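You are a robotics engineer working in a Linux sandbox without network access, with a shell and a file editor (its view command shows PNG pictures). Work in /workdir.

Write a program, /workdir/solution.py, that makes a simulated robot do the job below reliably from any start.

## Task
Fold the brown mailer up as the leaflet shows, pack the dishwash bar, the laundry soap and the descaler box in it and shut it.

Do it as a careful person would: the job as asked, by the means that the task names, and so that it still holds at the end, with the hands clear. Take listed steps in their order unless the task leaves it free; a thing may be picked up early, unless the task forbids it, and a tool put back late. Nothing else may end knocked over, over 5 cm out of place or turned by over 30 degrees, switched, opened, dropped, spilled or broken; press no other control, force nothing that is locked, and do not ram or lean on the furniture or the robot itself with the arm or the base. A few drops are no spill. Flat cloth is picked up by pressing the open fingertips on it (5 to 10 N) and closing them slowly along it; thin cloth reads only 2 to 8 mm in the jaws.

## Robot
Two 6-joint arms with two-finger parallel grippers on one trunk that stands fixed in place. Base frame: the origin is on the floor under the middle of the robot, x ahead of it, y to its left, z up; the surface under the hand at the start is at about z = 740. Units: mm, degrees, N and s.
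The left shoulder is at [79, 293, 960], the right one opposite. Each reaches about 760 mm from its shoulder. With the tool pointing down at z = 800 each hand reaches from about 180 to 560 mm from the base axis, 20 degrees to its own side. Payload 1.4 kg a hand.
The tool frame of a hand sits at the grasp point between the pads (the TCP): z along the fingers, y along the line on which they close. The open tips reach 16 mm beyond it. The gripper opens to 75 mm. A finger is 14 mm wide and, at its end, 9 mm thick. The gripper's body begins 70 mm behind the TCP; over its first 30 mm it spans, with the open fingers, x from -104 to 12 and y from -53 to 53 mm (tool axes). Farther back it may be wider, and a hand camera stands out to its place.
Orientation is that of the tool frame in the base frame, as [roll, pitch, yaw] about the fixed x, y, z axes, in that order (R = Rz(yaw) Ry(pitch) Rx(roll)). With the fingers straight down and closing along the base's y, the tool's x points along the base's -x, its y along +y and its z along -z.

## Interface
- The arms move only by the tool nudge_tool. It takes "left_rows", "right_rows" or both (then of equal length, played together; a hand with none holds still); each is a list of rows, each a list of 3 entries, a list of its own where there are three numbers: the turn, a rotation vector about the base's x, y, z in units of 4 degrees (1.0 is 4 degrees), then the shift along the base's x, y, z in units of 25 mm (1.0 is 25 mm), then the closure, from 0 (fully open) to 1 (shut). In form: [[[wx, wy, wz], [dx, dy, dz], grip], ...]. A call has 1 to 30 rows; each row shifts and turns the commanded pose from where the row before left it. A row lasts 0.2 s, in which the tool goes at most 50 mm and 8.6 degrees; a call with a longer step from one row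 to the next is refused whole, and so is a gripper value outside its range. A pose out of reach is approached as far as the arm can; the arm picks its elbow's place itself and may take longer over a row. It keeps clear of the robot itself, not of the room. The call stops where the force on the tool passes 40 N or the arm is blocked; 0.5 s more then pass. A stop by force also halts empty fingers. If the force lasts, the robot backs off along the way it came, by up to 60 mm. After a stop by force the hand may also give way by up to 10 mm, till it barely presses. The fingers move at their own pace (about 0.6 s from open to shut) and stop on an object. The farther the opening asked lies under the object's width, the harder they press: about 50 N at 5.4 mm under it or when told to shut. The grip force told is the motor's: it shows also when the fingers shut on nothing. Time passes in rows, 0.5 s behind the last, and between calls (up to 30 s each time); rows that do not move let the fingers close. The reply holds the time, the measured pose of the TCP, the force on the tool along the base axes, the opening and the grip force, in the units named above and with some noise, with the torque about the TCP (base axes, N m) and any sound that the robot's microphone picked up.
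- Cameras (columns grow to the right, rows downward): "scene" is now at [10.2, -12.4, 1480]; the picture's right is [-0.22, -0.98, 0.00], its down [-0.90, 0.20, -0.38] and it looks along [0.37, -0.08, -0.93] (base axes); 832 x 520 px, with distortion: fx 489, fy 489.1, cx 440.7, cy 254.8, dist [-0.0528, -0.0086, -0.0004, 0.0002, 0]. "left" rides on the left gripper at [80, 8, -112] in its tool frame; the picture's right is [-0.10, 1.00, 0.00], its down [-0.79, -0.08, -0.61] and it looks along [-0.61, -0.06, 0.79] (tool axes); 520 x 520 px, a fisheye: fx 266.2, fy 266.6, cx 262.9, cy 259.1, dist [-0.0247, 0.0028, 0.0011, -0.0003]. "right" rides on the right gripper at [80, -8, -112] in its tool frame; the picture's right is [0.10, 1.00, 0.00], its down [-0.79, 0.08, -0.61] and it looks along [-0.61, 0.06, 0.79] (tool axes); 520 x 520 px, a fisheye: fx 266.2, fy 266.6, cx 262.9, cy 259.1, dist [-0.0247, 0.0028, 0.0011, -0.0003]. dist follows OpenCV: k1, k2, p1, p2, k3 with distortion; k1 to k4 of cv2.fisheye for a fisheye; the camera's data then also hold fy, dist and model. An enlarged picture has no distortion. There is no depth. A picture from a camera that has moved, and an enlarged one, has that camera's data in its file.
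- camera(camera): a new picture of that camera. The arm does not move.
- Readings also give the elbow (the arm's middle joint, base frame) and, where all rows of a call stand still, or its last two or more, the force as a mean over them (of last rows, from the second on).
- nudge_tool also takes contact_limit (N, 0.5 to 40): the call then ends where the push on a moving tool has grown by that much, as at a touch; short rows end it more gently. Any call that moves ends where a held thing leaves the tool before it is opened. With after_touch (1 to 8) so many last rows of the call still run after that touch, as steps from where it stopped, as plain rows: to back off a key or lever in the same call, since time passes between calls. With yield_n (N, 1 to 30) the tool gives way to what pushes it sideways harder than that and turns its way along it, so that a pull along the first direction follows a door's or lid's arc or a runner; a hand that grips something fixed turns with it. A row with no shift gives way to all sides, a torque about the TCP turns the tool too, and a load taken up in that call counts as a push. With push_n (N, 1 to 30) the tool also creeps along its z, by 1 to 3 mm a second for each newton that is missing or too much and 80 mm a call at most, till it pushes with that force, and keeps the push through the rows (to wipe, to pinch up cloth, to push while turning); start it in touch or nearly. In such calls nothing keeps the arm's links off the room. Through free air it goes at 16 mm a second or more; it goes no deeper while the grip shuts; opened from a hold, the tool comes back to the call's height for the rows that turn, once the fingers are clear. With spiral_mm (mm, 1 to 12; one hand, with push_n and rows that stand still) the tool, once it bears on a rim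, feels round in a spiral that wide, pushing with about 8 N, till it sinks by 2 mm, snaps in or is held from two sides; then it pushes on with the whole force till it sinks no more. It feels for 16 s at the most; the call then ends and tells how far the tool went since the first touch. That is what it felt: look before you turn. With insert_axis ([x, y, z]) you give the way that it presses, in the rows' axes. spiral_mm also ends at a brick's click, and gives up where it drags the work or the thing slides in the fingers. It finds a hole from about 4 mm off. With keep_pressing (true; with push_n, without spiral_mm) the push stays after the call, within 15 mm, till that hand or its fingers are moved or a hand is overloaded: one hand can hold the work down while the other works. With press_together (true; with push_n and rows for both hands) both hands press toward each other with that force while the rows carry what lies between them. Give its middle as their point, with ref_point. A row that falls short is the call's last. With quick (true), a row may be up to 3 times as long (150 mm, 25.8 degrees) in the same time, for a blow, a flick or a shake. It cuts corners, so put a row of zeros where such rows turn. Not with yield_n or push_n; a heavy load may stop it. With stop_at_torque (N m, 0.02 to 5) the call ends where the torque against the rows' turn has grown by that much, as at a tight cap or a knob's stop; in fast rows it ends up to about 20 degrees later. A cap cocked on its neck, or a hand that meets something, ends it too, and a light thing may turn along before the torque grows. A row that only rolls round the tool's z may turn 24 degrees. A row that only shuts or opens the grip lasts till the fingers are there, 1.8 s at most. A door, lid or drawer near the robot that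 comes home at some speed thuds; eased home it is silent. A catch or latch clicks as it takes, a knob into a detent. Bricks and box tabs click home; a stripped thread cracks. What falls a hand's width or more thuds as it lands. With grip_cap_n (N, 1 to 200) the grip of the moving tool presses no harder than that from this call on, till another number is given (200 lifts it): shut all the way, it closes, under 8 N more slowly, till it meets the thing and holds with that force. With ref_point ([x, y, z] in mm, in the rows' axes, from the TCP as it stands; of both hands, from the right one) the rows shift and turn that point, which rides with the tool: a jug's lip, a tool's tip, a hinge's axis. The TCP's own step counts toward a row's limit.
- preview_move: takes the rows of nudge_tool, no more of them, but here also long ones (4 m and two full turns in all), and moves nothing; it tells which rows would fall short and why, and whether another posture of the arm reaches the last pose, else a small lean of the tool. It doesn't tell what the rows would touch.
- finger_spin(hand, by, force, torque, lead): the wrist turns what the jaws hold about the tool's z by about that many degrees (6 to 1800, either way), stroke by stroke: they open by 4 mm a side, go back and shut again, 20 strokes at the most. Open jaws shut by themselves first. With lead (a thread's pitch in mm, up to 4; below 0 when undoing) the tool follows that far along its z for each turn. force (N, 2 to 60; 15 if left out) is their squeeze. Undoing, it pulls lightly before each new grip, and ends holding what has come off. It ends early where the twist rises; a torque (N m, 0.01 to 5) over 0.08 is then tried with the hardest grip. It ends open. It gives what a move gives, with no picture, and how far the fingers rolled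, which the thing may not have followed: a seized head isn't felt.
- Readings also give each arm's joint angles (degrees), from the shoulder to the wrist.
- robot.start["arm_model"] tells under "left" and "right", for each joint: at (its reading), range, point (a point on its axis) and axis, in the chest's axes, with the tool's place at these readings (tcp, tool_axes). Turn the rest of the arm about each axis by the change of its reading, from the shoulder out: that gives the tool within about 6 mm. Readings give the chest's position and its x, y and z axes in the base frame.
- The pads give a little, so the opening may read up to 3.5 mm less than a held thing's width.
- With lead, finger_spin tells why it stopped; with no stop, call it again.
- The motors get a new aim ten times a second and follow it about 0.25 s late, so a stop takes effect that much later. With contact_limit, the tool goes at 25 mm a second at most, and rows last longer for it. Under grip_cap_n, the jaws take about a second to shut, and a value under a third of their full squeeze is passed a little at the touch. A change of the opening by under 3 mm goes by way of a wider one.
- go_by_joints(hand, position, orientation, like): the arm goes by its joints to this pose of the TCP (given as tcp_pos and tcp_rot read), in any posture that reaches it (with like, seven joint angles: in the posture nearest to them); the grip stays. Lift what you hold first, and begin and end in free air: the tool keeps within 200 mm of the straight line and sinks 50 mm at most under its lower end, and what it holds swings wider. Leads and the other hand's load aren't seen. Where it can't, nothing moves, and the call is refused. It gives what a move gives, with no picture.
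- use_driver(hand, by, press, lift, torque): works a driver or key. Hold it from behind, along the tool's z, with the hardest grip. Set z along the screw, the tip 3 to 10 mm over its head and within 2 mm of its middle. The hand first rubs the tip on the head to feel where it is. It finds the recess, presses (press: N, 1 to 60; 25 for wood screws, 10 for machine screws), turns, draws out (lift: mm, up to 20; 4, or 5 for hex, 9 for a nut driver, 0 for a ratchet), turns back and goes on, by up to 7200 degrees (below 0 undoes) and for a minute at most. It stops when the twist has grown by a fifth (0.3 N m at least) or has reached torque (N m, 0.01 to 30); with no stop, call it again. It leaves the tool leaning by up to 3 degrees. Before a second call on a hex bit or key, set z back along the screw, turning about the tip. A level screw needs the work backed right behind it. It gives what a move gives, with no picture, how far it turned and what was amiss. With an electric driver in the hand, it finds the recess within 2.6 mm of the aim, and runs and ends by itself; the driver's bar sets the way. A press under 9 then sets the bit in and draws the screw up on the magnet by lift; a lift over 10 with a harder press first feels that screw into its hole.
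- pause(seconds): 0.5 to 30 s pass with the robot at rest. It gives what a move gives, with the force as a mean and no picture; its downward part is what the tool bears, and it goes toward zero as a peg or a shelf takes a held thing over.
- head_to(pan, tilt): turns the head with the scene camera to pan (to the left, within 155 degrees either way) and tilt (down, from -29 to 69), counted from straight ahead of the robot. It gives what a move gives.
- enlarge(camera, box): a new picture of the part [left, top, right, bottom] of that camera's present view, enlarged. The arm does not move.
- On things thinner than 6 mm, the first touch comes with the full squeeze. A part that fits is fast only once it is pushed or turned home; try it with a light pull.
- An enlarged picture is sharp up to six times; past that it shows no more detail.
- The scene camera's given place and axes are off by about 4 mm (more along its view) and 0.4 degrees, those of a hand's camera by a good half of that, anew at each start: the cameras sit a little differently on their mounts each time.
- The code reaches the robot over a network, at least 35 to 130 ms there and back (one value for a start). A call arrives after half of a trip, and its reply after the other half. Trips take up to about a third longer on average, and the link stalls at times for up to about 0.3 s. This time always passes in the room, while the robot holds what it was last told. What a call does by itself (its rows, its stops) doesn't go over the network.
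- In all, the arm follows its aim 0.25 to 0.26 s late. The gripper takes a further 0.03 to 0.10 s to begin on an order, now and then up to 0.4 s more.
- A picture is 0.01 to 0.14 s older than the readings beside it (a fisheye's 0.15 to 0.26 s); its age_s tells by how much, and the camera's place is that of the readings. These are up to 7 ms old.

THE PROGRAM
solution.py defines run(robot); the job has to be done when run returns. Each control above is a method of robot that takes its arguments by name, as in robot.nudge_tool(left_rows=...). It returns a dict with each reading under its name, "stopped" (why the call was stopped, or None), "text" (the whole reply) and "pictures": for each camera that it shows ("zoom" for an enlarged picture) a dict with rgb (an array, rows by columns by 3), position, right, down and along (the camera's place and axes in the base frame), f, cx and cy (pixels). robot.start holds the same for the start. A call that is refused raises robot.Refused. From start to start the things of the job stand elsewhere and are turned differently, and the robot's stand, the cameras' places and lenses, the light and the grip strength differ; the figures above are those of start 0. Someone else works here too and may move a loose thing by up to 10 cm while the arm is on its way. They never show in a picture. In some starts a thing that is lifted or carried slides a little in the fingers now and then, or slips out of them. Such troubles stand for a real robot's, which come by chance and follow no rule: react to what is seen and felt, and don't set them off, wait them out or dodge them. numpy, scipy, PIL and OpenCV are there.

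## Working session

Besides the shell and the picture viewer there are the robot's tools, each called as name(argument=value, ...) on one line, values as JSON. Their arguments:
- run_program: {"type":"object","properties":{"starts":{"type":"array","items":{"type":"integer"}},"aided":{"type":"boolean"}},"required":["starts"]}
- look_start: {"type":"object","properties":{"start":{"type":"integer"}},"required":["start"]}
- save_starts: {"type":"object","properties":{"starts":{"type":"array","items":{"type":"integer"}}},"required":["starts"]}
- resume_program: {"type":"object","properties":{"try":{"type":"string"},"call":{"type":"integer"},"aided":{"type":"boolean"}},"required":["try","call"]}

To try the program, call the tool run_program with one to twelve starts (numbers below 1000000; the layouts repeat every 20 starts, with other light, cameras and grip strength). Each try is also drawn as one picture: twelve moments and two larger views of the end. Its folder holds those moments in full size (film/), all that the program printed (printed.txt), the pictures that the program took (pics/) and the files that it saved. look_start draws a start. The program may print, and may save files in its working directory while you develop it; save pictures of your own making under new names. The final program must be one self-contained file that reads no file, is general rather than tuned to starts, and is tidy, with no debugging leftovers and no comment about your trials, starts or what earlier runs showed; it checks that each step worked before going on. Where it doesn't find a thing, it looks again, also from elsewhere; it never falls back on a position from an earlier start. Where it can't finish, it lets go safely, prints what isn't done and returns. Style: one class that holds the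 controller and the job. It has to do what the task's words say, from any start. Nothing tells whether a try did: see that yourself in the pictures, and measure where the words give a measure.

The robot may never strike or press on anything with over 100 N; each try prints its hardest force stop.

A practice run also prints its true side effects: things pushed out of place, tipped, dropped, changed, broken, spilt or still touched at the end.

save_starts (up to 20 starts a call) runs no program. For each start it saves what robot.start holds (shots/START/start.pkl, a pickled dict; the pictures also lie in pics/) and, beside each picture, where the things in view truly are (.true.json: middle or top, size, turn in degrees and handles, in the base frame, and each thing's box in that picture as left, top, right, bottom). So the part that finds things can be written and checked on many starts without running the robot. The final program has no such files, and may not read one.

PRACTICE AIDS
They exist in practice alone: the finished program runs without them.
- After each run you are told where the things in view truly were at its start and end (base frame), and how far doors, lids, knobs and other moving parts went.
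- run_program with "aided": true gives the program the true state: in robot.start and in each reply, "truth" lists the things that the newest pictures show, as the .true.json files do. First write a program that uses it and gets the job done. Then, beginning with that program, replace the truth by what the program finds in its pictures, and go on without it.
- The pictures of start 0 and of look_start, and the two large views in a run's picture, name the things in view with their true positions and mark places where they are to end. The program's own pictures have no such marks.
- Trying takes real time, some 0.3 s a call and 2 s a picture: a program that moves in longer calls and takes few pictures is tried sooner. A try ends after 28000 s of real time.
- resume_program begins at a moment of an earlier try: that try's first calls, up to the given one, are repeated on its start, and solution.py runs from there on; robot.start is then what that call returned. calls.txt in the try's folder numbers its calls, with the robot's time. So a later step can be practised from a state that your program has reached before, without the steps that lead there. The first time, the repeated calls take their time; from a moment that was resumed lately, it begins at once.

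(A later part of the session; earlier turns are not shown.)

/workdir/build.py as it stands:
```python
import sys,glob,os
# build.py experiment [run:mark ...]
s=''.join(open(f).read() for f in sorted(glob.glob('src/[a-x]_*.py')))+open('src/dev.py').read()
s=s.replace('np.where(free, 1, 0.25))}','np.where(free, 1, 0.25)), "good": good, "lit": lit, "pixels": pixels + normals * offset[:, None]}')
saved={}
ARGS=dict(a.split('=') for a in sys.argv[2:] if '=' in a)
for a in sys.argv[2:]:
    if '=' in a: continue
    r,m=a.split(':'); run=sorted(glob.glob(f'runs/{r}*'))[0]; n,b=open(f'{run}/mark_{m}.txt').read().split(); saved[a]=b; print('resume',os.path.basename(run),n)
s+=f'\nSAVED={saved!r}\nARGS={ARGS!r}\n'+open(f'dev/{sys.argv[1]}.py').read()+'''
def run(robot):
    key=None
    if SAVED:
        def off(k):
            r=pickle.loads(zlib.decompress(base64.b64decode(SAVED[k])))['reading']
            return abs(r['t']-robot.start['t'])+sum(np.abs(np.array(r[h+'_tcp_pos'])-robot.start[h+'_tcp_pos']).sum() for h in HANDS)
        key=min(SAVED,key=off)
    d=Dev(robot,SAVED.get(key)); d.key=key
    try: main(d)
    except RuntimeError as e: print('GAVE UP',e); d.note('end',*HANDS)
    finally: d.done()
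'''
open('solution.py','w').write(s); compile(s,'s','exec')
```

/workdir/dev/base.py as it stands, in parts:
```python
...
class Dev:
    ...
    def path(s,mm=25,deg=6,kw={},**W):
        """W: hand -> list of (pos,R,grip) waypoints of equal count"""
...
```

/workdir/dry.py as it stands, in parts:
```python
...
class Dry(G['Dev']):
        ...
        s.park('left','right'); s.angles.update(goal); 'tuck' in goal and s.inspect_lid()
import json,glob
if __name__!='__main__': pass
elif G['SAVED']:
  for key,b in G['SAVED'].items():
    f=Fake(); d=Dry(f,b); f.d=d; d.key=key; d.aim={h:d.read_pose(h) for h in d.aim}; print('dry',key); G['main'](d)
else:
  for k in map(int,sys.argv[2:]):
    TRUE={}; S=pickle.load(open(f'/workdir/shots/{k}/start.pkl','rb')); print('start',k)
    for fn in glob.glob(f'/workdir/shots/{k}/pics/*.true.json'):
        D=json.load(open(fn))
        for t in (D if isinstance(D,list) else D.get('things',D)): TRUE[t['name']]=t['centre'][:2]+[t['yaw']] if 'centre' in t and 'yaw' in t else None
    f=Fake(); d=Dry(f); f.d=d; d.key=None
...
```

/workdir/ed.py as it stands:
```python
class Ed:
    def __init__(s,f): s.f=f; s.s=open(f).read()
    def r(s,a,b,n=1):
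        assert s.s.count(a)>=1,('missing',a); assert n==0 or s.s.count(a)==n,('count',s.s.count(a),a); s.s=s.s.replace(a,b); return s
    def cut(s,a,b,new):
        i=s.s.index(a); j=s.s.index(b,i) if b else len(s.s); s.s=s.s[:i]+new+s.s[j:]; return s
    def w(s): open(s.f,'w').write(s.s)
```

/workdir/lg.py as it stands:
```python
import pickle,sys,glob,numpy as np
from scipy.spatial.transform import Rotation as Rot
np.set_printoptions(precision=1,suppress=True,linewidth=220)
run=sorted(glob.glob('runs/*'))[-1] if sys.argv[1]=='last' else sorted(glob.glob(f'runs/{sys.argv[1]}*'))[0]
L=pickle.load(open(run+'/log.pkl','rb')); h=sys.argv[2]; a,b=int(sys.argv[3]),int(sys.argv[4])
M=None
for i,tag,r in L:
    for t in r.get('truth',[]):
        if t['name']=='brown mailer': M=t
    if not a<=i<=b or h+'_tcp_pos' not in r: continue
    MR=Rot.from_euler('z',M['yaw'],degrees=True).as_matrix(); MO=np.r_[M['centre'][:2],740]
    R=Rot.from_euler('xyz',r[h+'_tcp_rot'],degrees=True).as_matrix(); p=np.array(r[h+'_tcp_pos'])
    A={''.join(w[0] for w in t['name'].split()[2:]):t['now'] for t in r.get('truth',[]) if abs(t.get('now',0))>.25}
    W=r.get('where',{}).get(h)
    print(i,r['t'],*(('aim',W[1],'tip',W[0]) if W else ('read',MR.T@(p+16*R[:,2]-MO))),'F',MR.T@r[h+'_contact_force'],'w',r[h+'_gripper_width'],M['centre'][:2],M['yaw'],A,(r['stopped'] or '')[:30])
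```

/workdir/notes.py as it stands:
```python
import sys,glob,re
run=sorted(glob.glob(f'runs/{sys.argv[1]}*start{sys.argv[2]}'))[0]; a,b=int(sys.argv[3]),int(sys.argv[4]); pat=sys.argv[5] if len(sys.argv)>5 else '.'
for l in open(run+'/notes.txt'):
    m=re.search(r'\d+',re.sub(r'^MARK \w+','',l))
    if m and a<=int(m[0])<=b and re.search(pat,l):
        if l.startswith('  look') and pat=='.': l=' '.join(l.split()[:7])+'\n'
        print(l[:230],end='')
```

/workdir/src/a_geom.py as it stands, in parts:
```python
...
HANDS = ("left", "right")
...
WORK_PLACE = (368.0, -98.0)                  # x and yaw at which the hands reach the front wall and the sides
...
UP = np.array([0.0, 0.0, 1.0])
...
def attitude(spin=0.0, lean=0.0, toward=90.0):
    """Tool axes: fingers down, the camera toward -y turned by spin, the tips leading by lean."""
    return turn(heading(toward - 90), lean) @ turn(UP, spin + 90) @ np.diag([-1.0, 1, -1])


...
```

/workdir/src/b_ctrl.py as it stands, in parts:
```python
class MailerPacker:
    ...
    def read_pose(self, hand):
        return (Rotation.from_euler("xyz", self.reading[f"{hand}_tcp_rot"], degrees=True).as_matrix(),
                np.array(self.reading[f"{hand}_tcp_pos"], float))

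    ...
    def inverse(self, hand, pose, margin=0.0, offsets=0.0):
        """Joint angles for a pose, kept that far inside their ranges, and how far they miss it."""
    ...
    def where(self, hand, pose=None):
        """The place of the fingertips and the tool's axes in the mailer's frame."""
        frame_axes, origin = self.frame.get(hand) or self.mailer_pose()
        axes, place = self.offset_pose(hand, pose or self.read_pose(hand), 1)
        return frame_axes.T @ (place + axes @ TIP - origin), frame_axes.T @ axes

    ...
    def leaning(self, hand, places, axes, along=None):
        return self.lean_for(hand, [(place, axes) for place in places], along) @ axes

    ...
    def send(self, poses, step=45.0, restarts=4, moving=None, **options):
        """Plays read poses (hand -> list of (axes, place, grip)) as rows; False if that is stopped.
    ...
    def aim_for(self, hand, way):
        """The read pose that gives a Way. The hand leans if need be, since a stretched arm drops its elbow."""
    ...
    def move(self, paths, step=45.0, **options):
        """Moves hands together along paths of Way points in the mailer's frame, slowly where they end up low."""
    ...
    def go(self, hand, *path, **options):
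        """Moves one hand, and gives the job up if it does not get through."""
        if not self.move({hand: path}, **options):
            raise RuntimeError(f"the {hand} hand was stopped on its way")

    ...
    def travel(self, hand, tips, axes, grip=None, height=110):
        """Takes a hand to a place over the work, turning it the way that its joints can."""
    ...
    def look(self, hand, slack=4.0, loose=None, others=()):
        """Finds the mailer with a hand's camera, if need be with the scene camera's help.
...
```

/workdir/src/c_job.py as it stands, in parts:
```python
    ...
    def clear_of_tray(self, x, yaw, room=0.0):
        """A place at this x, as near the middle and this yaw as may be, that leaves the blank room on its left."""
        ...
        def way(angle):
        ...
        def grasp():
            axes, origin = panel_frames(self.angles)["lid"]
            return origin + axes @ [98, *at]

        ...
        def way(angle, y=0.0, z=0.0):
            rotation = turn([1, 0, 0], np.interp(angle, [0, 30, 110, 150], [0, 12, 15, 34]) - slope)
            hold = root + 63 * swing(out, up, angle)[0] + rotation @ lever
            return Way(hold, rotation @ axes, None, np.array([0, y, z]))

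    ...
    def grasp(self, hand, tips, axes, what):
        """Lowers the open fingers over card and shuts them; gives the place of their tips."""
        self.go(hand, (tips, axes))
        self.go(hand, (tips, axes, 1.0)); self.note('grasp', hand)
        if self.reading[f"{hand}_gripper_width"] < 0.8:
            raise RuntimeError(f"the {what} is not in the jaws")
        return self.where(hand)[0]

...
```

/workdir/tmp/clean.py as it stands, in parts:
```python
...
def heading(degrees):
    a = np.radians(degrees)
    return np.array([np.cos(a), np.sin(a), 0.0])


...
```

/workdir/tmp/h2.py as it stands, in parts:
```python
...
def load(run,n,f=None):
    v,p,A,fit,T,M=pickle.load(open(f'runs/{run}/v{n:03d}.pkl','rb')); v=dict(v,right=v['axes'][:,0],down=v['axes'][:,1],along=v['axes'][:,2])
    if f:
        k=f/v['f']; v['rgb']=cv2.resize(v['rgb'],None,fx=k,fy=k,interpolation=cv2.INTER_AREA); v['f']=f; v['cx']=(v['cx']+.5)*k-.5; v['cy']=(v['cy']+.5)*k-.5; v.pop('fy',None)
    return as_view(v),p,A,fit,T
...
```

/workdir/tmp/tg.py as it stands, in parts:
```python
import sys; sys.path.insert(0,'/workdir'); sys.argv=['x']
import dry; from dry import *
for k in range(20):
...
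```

```bash
cd /workdir && cat > tmp/body.py <<'E'
import pickle,glob,numpy as np,sys,re,collections
from scipy.spatial.transform import Rotation as Rot
np.set_printoptions(precision=0,suppress=True,linewidth=220)
R=[]
for d in sorted(glob.glob('/workdir/runs/*')):
    try: L=pickle.load(open(d+'/log.pkl','rb'))
    except: continue
    try: N=open(d+'/notes.txt').read()
    except: N=''
    marks=[(int(b),a) for a,b in re.findall(r'MARK (\w+) (\d+)',N)]; best={}
    for e in L:
        i,r=e[0],e[-1]
        if not isinstance(r,dict) or 'left_tcp_pos' not in r: continue
        t=next((a for b,a in marks if i<=b),'end')
        for l in r['text'].split('\n'):
            if "robot's body" in l:
                h=l.split()[0]; print(d[14:],i,t,h,np.array(r[h+'_tcp_pos']),np.array(r[h+'_tcp_rot']),np.array(r[h+'_joint angles']),l[l.find('(row'):][:100])
        for h in('left','right'):
            p=r[h+'_tcp_pos']
            if p[2]<830 and p[0]<235 and p[0]<best.get((t,h),(999,))[0]: best[t,h]=(p[0],d[14:],i,t,h,np.array(p),np.array(r[h+'_tcp_rot']),np.array(r[h+'_joint angles']))
    if int(d[14:].split('_')[0])>=110: R+=best.values()
for r in sorted(R,key=lambda r:r[0])[:25]: print(*r[1:])
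E
python3 tmp/body.py | cut -c1-220; python3 lg.py 137_start10019 right 241 244 | cut -c1-200;  python3 lg.py 137_start10019 right 264 267 | cut -c1-200; python3 notes.py 137 10019 225 266 look | cut -c1-200
```

```text
024_start14 95 end right [ 216. -259.  846.] [175.  -0. 103.] [ -2. -22.   0. 154.  43.  88.  75.] (row 11: the arm would meet the robot's body; short by 13.0 mm and 8.0 degrees)
029_start14 83 end right [ 234. -278.  797.] [174.   1.  92.] [ -7.  -9.   0. 159.  23.  90.  80.] (row 1: the arm would meet the robot's body; short by 16.0 mm and 0.0 degrees)
033_start14 90 end right [ 232. -212.  806.] [174.  -0.  92.] [ 15. -10.   0. 158.  27.  91. 103.] (row 1: the arm would meet the robot's body; short by 38.0 mm and 0.0 degrees)
043_start14 75 end left [ 283. -138.  793.] [150.   2.  21.] [ 67.  37.   0. 107.   6.  87. -90.] (row 26: the arm would meet the robot's body; short by 24.0 mm and 0.0 degrees)
241 362.8 aim [ 137.4 -124.5  100. ] tip [ 139.5 -125.8   99.7] F [0.5 1.4 0.9] w 0.0 [361.0, -210.0] -105.0 {'lfe': 91.8, 'fw': 76.0, 'lbe': 91.1, 'rfe': -12.7, 'lwt': 0.3, 'bw': 62.0} 
243 364.4 aim [ 139.5 -127.8   38.9] tip [ 139.5 -127.8   38.9] F [-0.4 -0.6  0.7] w 0.0 [361.0, -210.0] -105.0 {'lfe': 91.8, 'rfe': -12.7, 'fw': 76.0, 'lbe': 91.1, 'lwt': 0.3, 'bw': 62.0} 
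244 365.4 aim [ 139.5 -127.8   38.9] tip [ 139.6 -127.9   38.9] F [ 0.9  0.4 -0.5] w 0.0 [361.0, -210.0] -105.0 {'lfe': 91.8, 'rfe': -12.7, 'fw': 76.0, 'lbe': 91.1, 'lwt': 0.3, 'bw': 62.0} 
264 394.7 aim [ 137.6 -124.1  100. ] tip [ 138.7 -123.5  102.2] F [0.2 0.9 0.9] w 0.0 [361.0, -210.0] -105.0 {'lfe': 91.8, 'fw': 76.0, 'lbe': 91.1, 'rfe': -12.7, 'bw': 62.0} 
266 396.7 aim [144.8 -96.3  21.5] tip [ 143.9 -101.7   22.2] F [ 0.4 -2.1  1.1] w 0.0 [361.0, -210.0] -105.0 {'rfe': 0.5, 'lfe': 91.8, 'fw': 82.4, 'lbe': 91.1, 'bw': 62.0} 
267 397.7 aim [151.7 -63.2  29.5] tip [153.4 -67.   30.6] F [ 1.2  0.3 -0.3] w 0.0 [361.0, -210.0] -105.0 {'rfe': 20.0, 'lfe': 91.8, 'fw': 87.6, 'lbe': 91.1, 'bw': 62.0, 'rbe': -4.8} 
  look 233 scene 579 0.94 M 370,-201,-103 l=-65 rw=90 lw=92 b=61 lbe=91 rbe=-6 f=76 lfe=91 rfe=-12
  look 236 left 405 0.87 M 368,-205,-103 l=-65 rw=90 lw=92 b=61 lbe=91 rbe=-5 f=76 lfe=91 rfe=-11
  look 242 right 327 0.89 M 369,-203,-103 l=-65 rw=91 lw=92 b=60 lbe=91 rbe=-5 f=76 lfe=91 rfe=-13
  look 256 scene 584 0.94 M 371,-201,-103 l=-65 rw=90 lw=92 b=60 lbe=90 rbe=-6 f=76 lfe=91 rfe=-12
  look 259 left 408 0.86 M 367,-204,-103 l=-65 rw=90 lw=92 b=60 lbe=90 rbe=-5 f=77 lfe=92 rfe=-11
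  look 265 right 320 0.88 M 369,-202,-103 l=-65 rw=91 lw=92 b=60 lbe=90 rbe=-5 f=76 lfe=92 rfe=-13Traceback (most recent call last):
  File "/workdir/tmp/body.py", line 17, in <module>
    h=l.split()[0]; print(d[14:],i,t,h,np.array(r[h+'_tcp_pos']),np.array(r[h+'_tcp_rot']),np.array(r[h+'_joint angles']),l[l.find('(row'):][:100])
                                                ~^^^^^^^^^^^^^^
KeyError: 'stopped_tcp_pos'
```

```bash
cd /workdir && sed -i "s/if \"robot's body\" in l:/if \"robot's body\" in l and l.split()[0] in ('left','right'):/" tmp/body.py && python3 tmp/body.py | cut -c1-220; python3 - <<'E'
import pickle,numpy as np
np.set_printoptions(precision=0,suppress=True,linewidth=220)
L=pickle.load(open('/workdir/runs/137_start10019/log.pkl','rb'))
for i,tag,r in L:
    if i in (241,243,264,266): print(i,np.array(r['right_tcp_pos']),np.array(r['right_tcp_rot']),np.array(r['right_joint angles']), [l for l in r['text'].split('\n') if 'reach' in l])
E
```

```text
024_start14 95 end right [ 216. -259.  846.] [175.  -0. 103.] [ -2. -22.   0. 154.  43.  88.  75.] (row 11: the arm would meet the robot's body; short by 13.0 mm and 8.0 degrees)
029_start14 83 end right [ 234. -278.  797.] [174.   1.  92.] [ -7.  -9.   0. 159.  23.  90.  80.] (row 1: the arm would meet the robot's body; short by 16.0 mm and 0.0 degrees)
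033_start14 90 end right [ 232. -212.  806.] [174.  -0.  92.] [ 15. -10.   0. 158.  27.  91. 103.] (row 1: the arm would meet the robot's body; short by 38.0 mm and 0.0 degrees)
043_start14 75 end left [ 283. -138.  793.] [150.   2.  21.] [ 67.  37.   0. 107.   6.  87. -90.] (row 26: the arm would meet the robot's body; short by 24.0 mm and 0.0 degrees)
052_start14 111 end left [229. -74. 806.] [-180.   19.   86.] [ 65.  33.   0. 102.  28.  80. -28.] (row 1: the arm would meet the robot's body; short by 39.0 mm and 0.0 degrees)
075_start14 215 end right [ 289. -433.  797.] [166.  22. 165.] [-40.  11.   0. 139.  16.  68. -25.] (row 3: the arm would meet the robot's body; short by 4.0 mm and 0.0 degrees)
104_start14 225 end right [ 282. -388.  757.] [144.   3. 168.] [-39.  37.   0. 121.  38.  57. -33.] (row 1: the arm would meet the robot's body; short by 4.0 mm and 0.0 degrees)
113_start2 278 end right [ 265. -352.  765.] [147.  -8. 155.] [-36.  32.   0. 130.  32.  60. -12.] (row 3: the arm would meet the robot's body; short by 8.0 mm and 0.0 degrees)
113_start2 294 end right [ 262. -351.  768.] [148.  -8. 155.] [-35.  31.   0. 130.  33.  60. -12.] (row 3: the arm would meet the robot's body; short by 9.0 mm and 0.0 degrees)
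113_start2 310 end right [ 258. -354.  769.] [148.  -8. 155.] [-36.  31.   0. 130.  34.  60. -13.] (row 3: the arm would meet the robot's body; short by 11.0 mm and 0.0 degrees)
113_start2 326 end right [ 255. -349.  770.] [148.  -8. 156.] [-36.  30.   0. 132.  33.  60. -13.] (row 3: the arm would meet the robot's body; short by 14.0 mm and 0.0 degrees)
118_start11 255 end right [ 200. -235.  795.] [-177.   -1.  107.] [  8.  -4.   0. 157.  31.  90.  82.] (row 3: the arm would meet the robot's body; short by 14.0 mm and 0.0 degrees)
118_start11 274 end right [ 200. -234.  794.] [-177.   -0.  106.] [  9.  -4.   0. 156.  31.  90.  83.] (row 3: the arm would meet the robot's body; short by 12.0 mm and 0.0 degrees)
118_start11 293 end right [ 200. -233.  793.] [-177.   -1.  106.] [  9.  -4.   0. 156.  30.  90.  83.] (row 3: the arm would meet the robot's body; short by 11.0 mm and 0.0 degrees)
118_start11 312 end right [ 199. -234.  794.] [-176.   -1.  105.] [  9.  -4.   0. 157.  31.  90.  83.] (row 3: the arm would meet the robot's body; short by 12.0 mm and 0.0 degrees)
137_start10019 243 rfe right [ 201. -306.  797.] [-179.   -4.  111.] [-19.  -2.   0. 155.  31.  88.  50.] (row 4: the arm would meet the robot's body; short by 21.0 mm and 0.0 degrees)
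118_start11 315 end right [ 198. -234.  794.] [-176.   -1.  106.] [  9.  -4.   0. 157.  31.  90.  83.]
137_start10019 247 rfe right [ 200. -306.  797.] [-179.   -4.  111.] [-19.  -2.   0. 155.  31.  88.  50.]
132_start66 245 rfe right [ 223. -214.  776.] [-178.   -1.  115.] [ 14.   7.   0. 152.  24.  90.  79.]
124_start38 232 rfe right [ 224. -214.  777.] [-178.   -1.  118.] [ 14.   6.   0. 152.  23.  90.  76.]
117_start6 263 rfe right [ 224. -207.  784.] [-178.   -1.  115.] [ 16.   5.   0. 151.  26.  90.  81.]
119_start11 230 rfe right [ 224. -264.  780.] [-178.   -1.  112.] [ -1.   5.   0. 153.  25.  90.  66.]
117_start19 282 rfe right [ 227. -316.  780.] [-180.   -4.  112.] [-19.   8.   0. 150.  25.  87.  49.]
119_start15 218 rfe right [ 227. -200.  778.] [-179.   -2.  112.] [ 16.   7.   0. 151.  23.  88.  83.]
120_start32 245 rfe right [ 228. -211.  779.] [-180.   -1.  112.] [ 14.   5.   0. 153.  22.  89.  81.]
114_start2 230 rfe right [ 229. -213.  778.] [179.   2. 116.] [ 16.   4.   0. 154.  21.  92.  80.]
120_start22 267 rfe right [ 229. -223.  777.] [179.   1. 118.] [ 12.   5.   0. 153.  21.  91.  74.]
117_start8 251 rfe right [ 229. -215.  783.] [-178.    1.  116.] [ 15.   6.   0. 150.  26.  91.  78.]
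119_start18 231 rfe right [ 230. -203.  779.] [-178.   -0.  117.] [ 17.   8.   0. 150.  24.  90.  80.]
113_start2 235 rfe right [ 230. -213.  780.] [179.   1. 116.] [ 15.   4.   0. 153.  22.  91.  79.]
124_start26 244 rfe right [ 230. -223.  775.] [-178.   -1.  115.] [ 11.   8.   0. 151.  24.  90.  76.]
121_start23 248 rfe right [ 230. -197.  783.] [-180.   -4.  112.] [ 15.   6.   0. 151.  24.  86.  84.]
124_start31 234 rfe right [ 231. -275.  783.] [-178.   -1.  115.] [ -5.   6.   0. 151.  26.  90.  60.]
120_start21 398 packed left [232. 181. 786.] [-168.   18.   88.] [ 28.  11.   0. 142.  30.  69. -66.]
128_start51 262 rfe right [ 232. -255.  781.] [-178.   -1.  112.] [  1.   6.   0. 151.  26.  90.  69.]
120_start39 244 rfe right [ 232. -322.  782.] [-180.   -4.  112.] [-21.   9.   0. 148.  26.  88.  47.]
114_start1 391 packed left [235. 181. 812.] [-169.   18.   88.] [ 28.   6.   0. 139.  37.  69. -66.]
241 [ 203. -309.  859.] [-179.   -4.  111.] [-20. -14.   0. 146.  51.  87.  49.] []
243 [ 201. -306.  797.] [-179.   -4.  111.] [-19.  -2.   0. 155.  31.  88.  50.] ["right hand out of reach, approached as far as the arm can: row 4 (row 4: the arm would meet the robot's body; short by 21.0 mm and 0.0 degrees)"]
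264 [ 203. -308.  861.] [-179.   -4.  110.] [-19. -14.   0. 146.  52.  88.  50.] []
266 [ 225. -317.  779.] [-179.   -4.  110.] [-20.   8.   0. 150.  25.  88.  50.] []
```

```bash
cd /workdir && python3 - <<'E'
import pickle,glob,numpy as np,re
R=[]
for d in sorted(glob.glob('/workdir/runs/11[7-9]*')+glob.glob('/workdir/runs/1[23][0-9]*')):
    try: L=pickle.load(open(d+'/log.pkl','rb')); N=open(d+'/notes.txt').read()
    except: continue
    M=dict((a,int(b)) for a,b in re.findall(r'MARK (\w+) (\d+)',N))
    if 'lbe' not in M: continue
    row=[]
    for t in('start','front','lfe','lbe','rfe','rbe'):
        m=t in M and re.search(r'look %d scene .* M (\S+)'%M[t],N)
        if m: x,y,yaw=map(int,m[1].split(',')); row.append((368-x,-98-yaw))
    X=[r['right_tcp_pos'][0] for i,t,r in L if M['lbe']<i<M.get('rfe',9999) and 'right_tcp_pos' in r and r['right_tcp_pos'][2]<880 and r['right_tcp_pos'][0]<300]
    R.append((min(X) if X else 0,d[14:],row))
X=np.array([r[0] for r in R if r[0]]); print(len(X),X.mean(),X.std())
for r in sorted(R)[:22]: print(*r)
A=np.array([p for r in R for p in r[2]]); print(len(A),A.mean(0),A.std(0),[(k,((A[:,0]+2*A[:,1])>=k).mean().round(3)) for k in (6,8,10,12,14)],((abs(A[:,0])>=14)|(abs(A[:,1])>=7)).mean())
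E
```

```text
58 221.73793103448278 10.35931743834251
197.8 117_start6 [(13, 1), (6, 5), (7, 5), (14, 2), (14, 2), (14, 3)]
198.4 118_start11 [(12, 2), (0, 10), (0, 9), (0, 9)]
200.5 137_start10019 [(6, 1), (-3, 6), (-3, 5), (-2, 5), (-2, 5)]
204.7 117_start8 [(7, 3), (4, 4), (5, 4), (8, 3), (8, 3)]
206.4 117_start19 [(8, 3), (6, 4), (7, 4), (7, 4), (7, 4), (7, 4)]
207.0 124_start38 [(9, -1), (3, 3), (4, 2), (4, 2), (4, 2), (4, 3)]
207.7 119_start11 [(10, 0), (8, 2), (8, 2), (8, 2), (8, 2), (9, 2)]
208.1 124_start26 [(5, 1), (1, 3), (2, 3), (3, 3), (3, 3), (3, 3)]
208.6 132_start66 [(5, -1), (0, 3), (1, 3), (1, 2), (2, 3), (2, 3)]
208.7 124_start31 [(12, -1), (10, 1), (10, 0), (9, 0), (9, 0), (9, 1)]
209.7 128_start51 [(5, -1), (-4, 4), (-3, 4), (-3, 4), (-3, 4), (-3, 4)]
213.0 120_start32 [(10, 0), (7, 2), (7, 2), (7, 2), (6, 3), (6, 3)]
213.7 118_start14 [(11, 1), (4, 5), (6, 5), (6, 5), (6, 5), (7, 5)]
214.1 120_start39 [(9, -1), (-2, 4), (0, 4), (0, 4), (0, 4), (1, 4)]
214.1 124_start35 [(11, -1), (8, 1), (9, 1), (8, 1), (7, 2), (7, 2)]
214.7 128_start52 [(8, -1), (8, 1), (9, 1), (10, 1), (10, 1), (10, 1)]
215.1 118_start3 [(11, 1), (3, 6), (4, 6), (5, 6), (6, 6), (6, 6)]
215.7 119_start18 [(2, 1), (1, 3), (1, 3), (1, 3), (1, 3), (1, 3)]
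216.0 117_start7 [(13, 1), (7, 5), (8, 5), (9, 5), (10, 5), (10, 5)]
216.2 117_start5 [(11, 2), (5, 5), (6, 5), (7, 5), (7, 5), (7, 5)]
217.2 130_start62 [(1, 0), (-2, 2), (-2, 2), (-2, 2), (-1, 2), (-1, 2)]
218.3 121_start59 [(7, 0), (3, 2), (2, 2), (2, 2), (2, 2), (2, 2)]
344 [2.27034884 2.57267442] [5.17256222 2.01028109] [(6, np.float64(0.619)), (8, np.float64(0.442)), (10, np.float64(0.323)), (12, np.float64(0.221)), (14, np.float64(0.134))] 0.03488372093023256
```

```bash
cd /workdir && cp -r src tmp/src_v3 && cat > tmp/e.py <<'E'
import sys; sys.path.insert(0,'.')
from ed import Ed
Ed('src/a_geom.py').r('''PACKING_PLACE = (352.0''','''NEAREST_X = 208.0                            # how near the robot lets a hand come to its body, just over the table
PACKING_PLACE = (352.0''').w()
Ed('src/b_ctrl.py').r('''        self.clicks = 0
''','''        self.clicks, self.standoff = 0, 0.0
''').r('''            if short:
                self.aim.update(''','''            if short:
                if "meet the robot's body" in self.reading["text"]:      # the work has to lie farther off
                    self.standoff = min(self.standoff + 15, 25)
                self.aim.update(''').r("if self.inverse(hand, pose)[0][2] > 30:","if self.inverse(hand, pose)[0][2] > 33:").w()
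Ed('src/c_job.py').r('''        self.send({hand: [(*self.read_pose(hand), self.grip[hand])] for hand in HANDS}, step=25)
''','''        self.move({hand: [self.where(hand)] for hand in HANDS}, step=25)
''').r('''        """Grasps the right wing, so far along and over the lid; gives the tips' place and the tool's axes."""
''','''        """Grasps the right wing, so far along and over the lid; gives the tips' place and the tool's axes.

        The arm keeps some reach in hand, since its elbow passes over the other wrist.
        """
''').r('''        axes = self.leaning("right", [grasp(), grasp() + 70 * UP], attitude(0, lean, 270), np.array([0, 1, 0]))
''','''        axes = self.leaning("right", [grasp(), grasp() + [0, 12, 70]], attitude(0, lean, 270), np.array([0, 1, 0]))
''').r('''        target = self.clear_of_tray(*WORK_PLACE, 5)
''','''        target = self.clear_of_tray(WORK_PLACE[0] + self.standoff, WORK_PLACE[1], 5)
''').r('''        self.look(hand, loose={end: 8, name: 8})
        self.go(hand, way(first, gap), way(first, 15, 1.5), step=25)
''','''        self.look(hand, loose={end: 8, name: 8})
        gap -= np.clip(NEAREST_X - self.aim_for(hand, way(first, gap))[1][0], 0, 11)
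        self.go(hand, way(first, gap), way(first, 15, 1.5), step=25)
''').w()
E
python3 tmp/e.py; grep -n "trial" src/a_geom.py; cat dev/x1.py; sed -n 18,24p src/a_geom.py
```

```text
369:        trials = []
375:            trials.append((score.max(), axes, shifts[score.argmax(), 0]))
376:        best = max(trials, key=lambda trial: trial[0])[1:]
STEPS='wr wl z start front lfe lbe rfe rbe stood right second left packed lid tuck shut'.split()
import sys
LOUD=ARGS.get('loud','').split(','); LAST=ARGS.get('last','shut')
def main(d):
    d.quiet=('look','touch'); d.hush=True
    if not d.key: d.get_ready(); d.mark('ready')
    if 'back' in d.settled: d.angles['back']=87.
    at=d.key.split(':')[1] if d.key else 'ready'
    for tag,step in list(zip(STEPS,d.steps()))[STEPS.index(at)+1 if at!='ready' else 0:STEPS.index(LAST)+1]:
        d.hush=tag not in LOUD; d.tag=tag
        d.attempt(*step[1:]); d.mark(tag)
SIDE = {"left": -1, "right": 1}
OTHER = {"left": "right", "right": "left"}
TABLE_Z = 740.0
CREASING_PLACE = (315.0, -58.0)              # x and yaw of the blank while its wings and back wall are folded
WORK_PLACE = (368.0, -98.0)                  # x and yaw at which the hands reach the front wall and the sides
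NEAREST_X = 208.0                            # how near the robot lets a hand come to its body, just over the table
PACKING_PLACE = (352.0, -88.0, -112.0)       # x, y and yaw of the box while it is packed and shut
```

```bash
cd /workdir && sed -n 360,378p src/a_geom.py && sed -i '369,376s/trials/candidates/; 376s/lambda trial: trial\[0\]/lambda candidate: candidate[0]/' src/a_geom.py && sed -n 366,378p src/a_geom.py && python3 build.py x1 && cat > tmp/dz.py <<'E'
import sys,re,subprocess
src=open('/workdir/dry.py').read()
src=src.replace("import json,glob\n","""import json,glob
_tw=Dry.take_wing
def tw(s,*a):
    r=_tw(s,*a)
    if a: print('   wing lean %.0f'%np.degrees(np.arcsin(-r[1][1,2])),'j4 at grasp %.0f'%s.reading['right_joint angles'][3],'M',s.state[18:].round())
    return r
Dry.take_wing=tw
_in=Dry.__init__
def ini(s,*a): _in(s,*a); s.standoff=float(os.environ.get('SO',0))
Dry.__init__=ini
""")
open('/workdir/tmp/dry2.py','w').write("import sys; sys.path.insert(0,'/workdir')\n"+src)
E
python3 tmp/dz.py; nproc; time (for k in 0 1 2 3; do (python3 tmp/dry2.py 28 $(seq $k 4 19) > tmp/dry_$k.txt 2>&1 &) ; done; sleep 1; while pgrep -f dry2.py >/dev/null; do sleep 2; done); cat tmp/dry_[0-3].txt | cut -c1-200
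```

```text
    def at(image, places):
        u, v = np.moveaxis(np.clip(np.round(project(view, places)).astype(int), 0, size - 1), -1, 0)
        return image[v, u]

    best = pose
    for step, margin in ((16, 14), (5, 6)):
        grid = np.arange(-span, span + 1, step)
        shifts = np.array([(x, y, 0) for x in grid for y in grid])[:, None] + best[1]
        trials = []
        for angle in np.arange(-twist, twist + 0.1, step / 4):
            axes = turn(UP, angle) @ best[0]
            inside, outside = (shifts + (rim + s * margin * ahead) @ axes.T for s in (-1, 1))
            drop = np.clip(at(brown, inside) - at(brown, outside), -0.25, 0.25)
            score = (drop * (at(usable, inside) & at(usable, outside))).mean(1)
            trials.append((score.max(), axes, shifts[score.argmax(), 0]))
        best = max(trials, key=lambda trial: trial[0])[1:]
        span, twist = 15, 5
    return best
    for step, margin in ((16, 14), (5, 6)):
        grid = np.arange(-span, span + 1, step)
        shifts = np.array([(x, y, 0) for x in grid for y in grid])[:, None] + best[1]
        candidates = []
        for angle in np.arange(-twist, twist + 0.1, step / 4):
            axes = turn(UP, angle) @ best[0]
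            inside, outside = (shifts + (rim + s * margin * ahead) @ axes.T for s in (-1, 1))
            drop = np.clip(at(brown, inside) - at(brown, outside), -0.25, 0.25)
            score = (drop * (at(usable, inside) & at(usable, outside))).mean(1)
            candidates.append((score.max(), axes, shifts[score.argmax(), 0]))
        best = max(candidates, key=lambda candidate: candidate[0])[1:]
        span, twist = 15, 5
    return best
2
start 0
   wing lean -2 j4 at grasp 57 M [ 315. -145.  -58.]
start 4
   DRY reach {'left': ('row', 8, array([ 386., -174.,  843.]), array([53., 69., 29., 65., 94., 68.]), np.float64(0.0))} ['get_ready922', 'calibrate908']
   wing lean -2 j4 at grasp 59 M [ 315. -155.  -58.]
start 8
   wing lean -2 j4 at grasp 57 M [ 303. -100.  -63.]
start 12
   wing lean -2 j4 at grasp 58 M [ 315. -150.  -58.]
start 16
   wing lean -12 j4 at grasp 67 M [315. -80. -58.]
start 1
   wing lean -2 j4 at grasp 64 M [ 307. -152.  -61.]
   DRY reach {'left plate': 18} ['pack1659', 'take_product42', 'take_product1555', 'travel710']
start 5
   wing lean -2 j4 at grasp 62 M [ 315. -175.  -58.]
start 9
   wing lean 3 j4 at grasp 61 M [ 315. -215.  -70.]
start 13
   wing lean -7 j4 at grasp 62 M [ 315. -110.  -58.]
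start 17
   wing lean -2 j4 at grasp 65 M [ 315. -195.  -58.]
start 2
   wing lean -7 j4 at grasp 62 M [ 315. -104.  -60.]
start 6
   wing lean -7 j4 at grasp 61 M [ 315. -105.  -58.]
start 10
   wing lean -12 j4 at grasp 67 M [315. -80. -58.]
start 14
   wing lean -7 j4 at grasp 65 M [ 315. -125.  -58.]
start 18
   wing lean -7 j4 at grasp 59 M [315. -95. -58.]
start 3
   wing lean -12 j4 at grasp 67 M [315. -80. -58.]
start 7
   wing lean -2 j4 at grasp 57 M [ 315. -145.  -58.]
start 11
   wing lean -7 j4 at grasp 66 M [ 315. -130.  -58.]
start 15
   wing lean -7 j4 at grasp 56 M [320. -86. -61.]
start 19
   wing lean -2 j4 at grasp 65 M [ 315. -190.  -58.]
   slide descaler box [651. 130. 752.] [ 17.5 -36.   -0. ] (18, np.float64(20.000000000000004))
   slide descaler box [611.1 127.2 752. ] [ 17.5 -36.   -0. ] (18, np.float64(15.000000000000002))
real	2m51.098s
user	0m0.515s
sys	0m0.148s
```

```bash
cd /workdir && cat > tmp/e.py <<'E'
import sys; sys.path.insert(0,'.')
from ed import Ed
Ed('src/c_job.py').r('''        The arm keeps some reach in hand, since its elbow passes over the other wrist.
''','''        Over the wing the hand leans farther out, which keeps its elbow well over the other wrist.
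''').r('''        axes = self.leaning("right", [grasp(), grasp() + [0, 12, 70]], attitude(0, lean, 270), np.array([0, 1, 0]))
        self.travel("right", grasp() + 70 * UP, axes, 0.2, grasp()[2] + 70)
''','''        axes = self.leaning("right", [grasp(), grasp() + 70 * UP], attitude(0, lean, 270), heading(90))
        hovering = self.leaning("right", [grasp() + [0, 12, 70]], axes, heading(90))
        self.travel("right", grasp() + 70 * UP, hovering, 0.2, grasp()[2] + 70)
''').w()
E
python3 tmp/e.py; python3 build.py x1 last=z; export OMP_NUM_THREADS=1 OPENBLAS_NUM_THREADS=1; time (for k in 0 1; do (python3 tmp/dry2.py 28 $(seq $k 2 19) > tmp/dry_$k.txt 2>&1 &) ; done; sleep 1; while pgrep -f tmp/dry2.py >/dev/null; do sleep 2; done); cat tmp/dry_[0-1].txt | cut -c1-200 | tr '\n' ' ' | sed 's/start/\nstart/g'; python3 build.py x1;  (SO=25 python3 tmp/dry2.py 28 9 19 5 3 > tmp/dry_0.txt 2>&1 &) ; SO=15 python3 tmp/dry2.py 28 9 19 17 10 > tmp/dry_1.txt 2>&1; sleep 3; cat tmp/dry_[0-1].txt | cut -c1-200
```

```text
start 0    wing lean -2 j4 at grasp 57 M [ 315. -145.  -58.] 
start 2    wing lean -2 j4 at grasp 48 M [ 315. -104.  -60.] 
start 4    DRY reach {'left': ('row', 8, array([ 386., -174.,  843.]), array([53., 69., 29., 65., 94., 68.]), np.float64(0.0))} ['get_ready922', 'calibrate908']    wing lean -2 j4 at grasp 59 M [ 315. -155.  -58.] 
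start 6    wing lean -2 j4 at grasp 47 M [ 315. -105.  -58.] 
start 8    wing lean -2 j4 at grasp 57 M [ 303. -100.  -63.] 
start 10    wing lean -7 j4 at grasp 55 M [315. -80. -58.] 
start 12    wing lean -2 j4 at grasp 58 M [ 315. -150.  -58.] 
start 14    wing lean -2 j4 at grasp 52 M [ 315. -125.  -58.] 
start 16    wing lean -7 j4 at grasp 55 M [315. -80. -58.] 
start 18    wing lean -7 j4 at grasp 59 M [315. -95. -58.] 
start 1    wing lean 3 j4 at grasp 51 M [ 307. -152.  -61.] 
start 3    wing lean -7 j4 at grasp 55 M [315. -80. -58.] 
start 5    wing lean 3 j4 at grasp 49 M [ 315. -175.  -58.] 
start 7    wing lean -2 j4 at grasp 57 M [ 315. -145.  -58.] 
start 9    wing lean 3 j4 at grasp 61 M [ 315. -215.  -70.] 
start 11    wing lean -2 j4 at grasp 54 M [ 315. -130.  -58.] 
start 13    wing lean -2 j4 at grasp 48 M [ 315. -110.  -58.] 
start 15    wing lean -7 j4 at grasp 56 M [320. -86. -61.] 
start 17    wing lean 3 j4 at grasp 53 M [ 315. -195.  -58.] 
start 19    wing lean 3 j4 at grasp 52 M [ 315. -190.  -58.] start 9
   wing lean 3 j4 at grasp 61 M [ 315. -215.  -70.]
start 19
   wing lean 3 j4 at grasp 52 M [ 315. -190.  -58.]
   slide descaler box [651. 130. 752.] [ 17.5 -36.   -0. ] (18, np.float64(20.000000000000004))
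   slide descaler box [611.1 127.2 752. ] [ 17.5 -36.   -0. ] (18, np.float64(15.000000000000002))
start 17
   wing lean 3 j4 at grasp 53 M [ 315. -195.  -58.]
start 10
   wing lean -7 j4 at grasp 55 M [315. -80. -58.]
real	0m39.324s
user	0m0.103s
sys	0m0.064s
```

```bash
cd /workdir && sleep 45; cat tmp/dry_0.txt | cut -c1-200; python3 build.py x1
```

```text
start 9
   wing lean 3 j4 at grasp 61 M [ 315. -215.  -70.]
   DRY reach {'right plate': 16} ['stand_first_side1253']
start 19
   wing lean 3 j4 at grasp 52 M [ 315. -190.  -58.]
   slide descaler box [651. 130. 752.] [ 17.5 -36.   -0. ] (18, np.float64(20.000000000000004))
   slide descaler box [611.1 127.2 752. ] [ 17.5 -36.   -0. ] (18, np.float64(15.000000000000002))
start 5
   wing lean 3 j4 at grasp 49 M [ 315. -175.  -58.]
start 3
   wing lean -7 j4 at grasp 55 M [315. -80. -58.]
```

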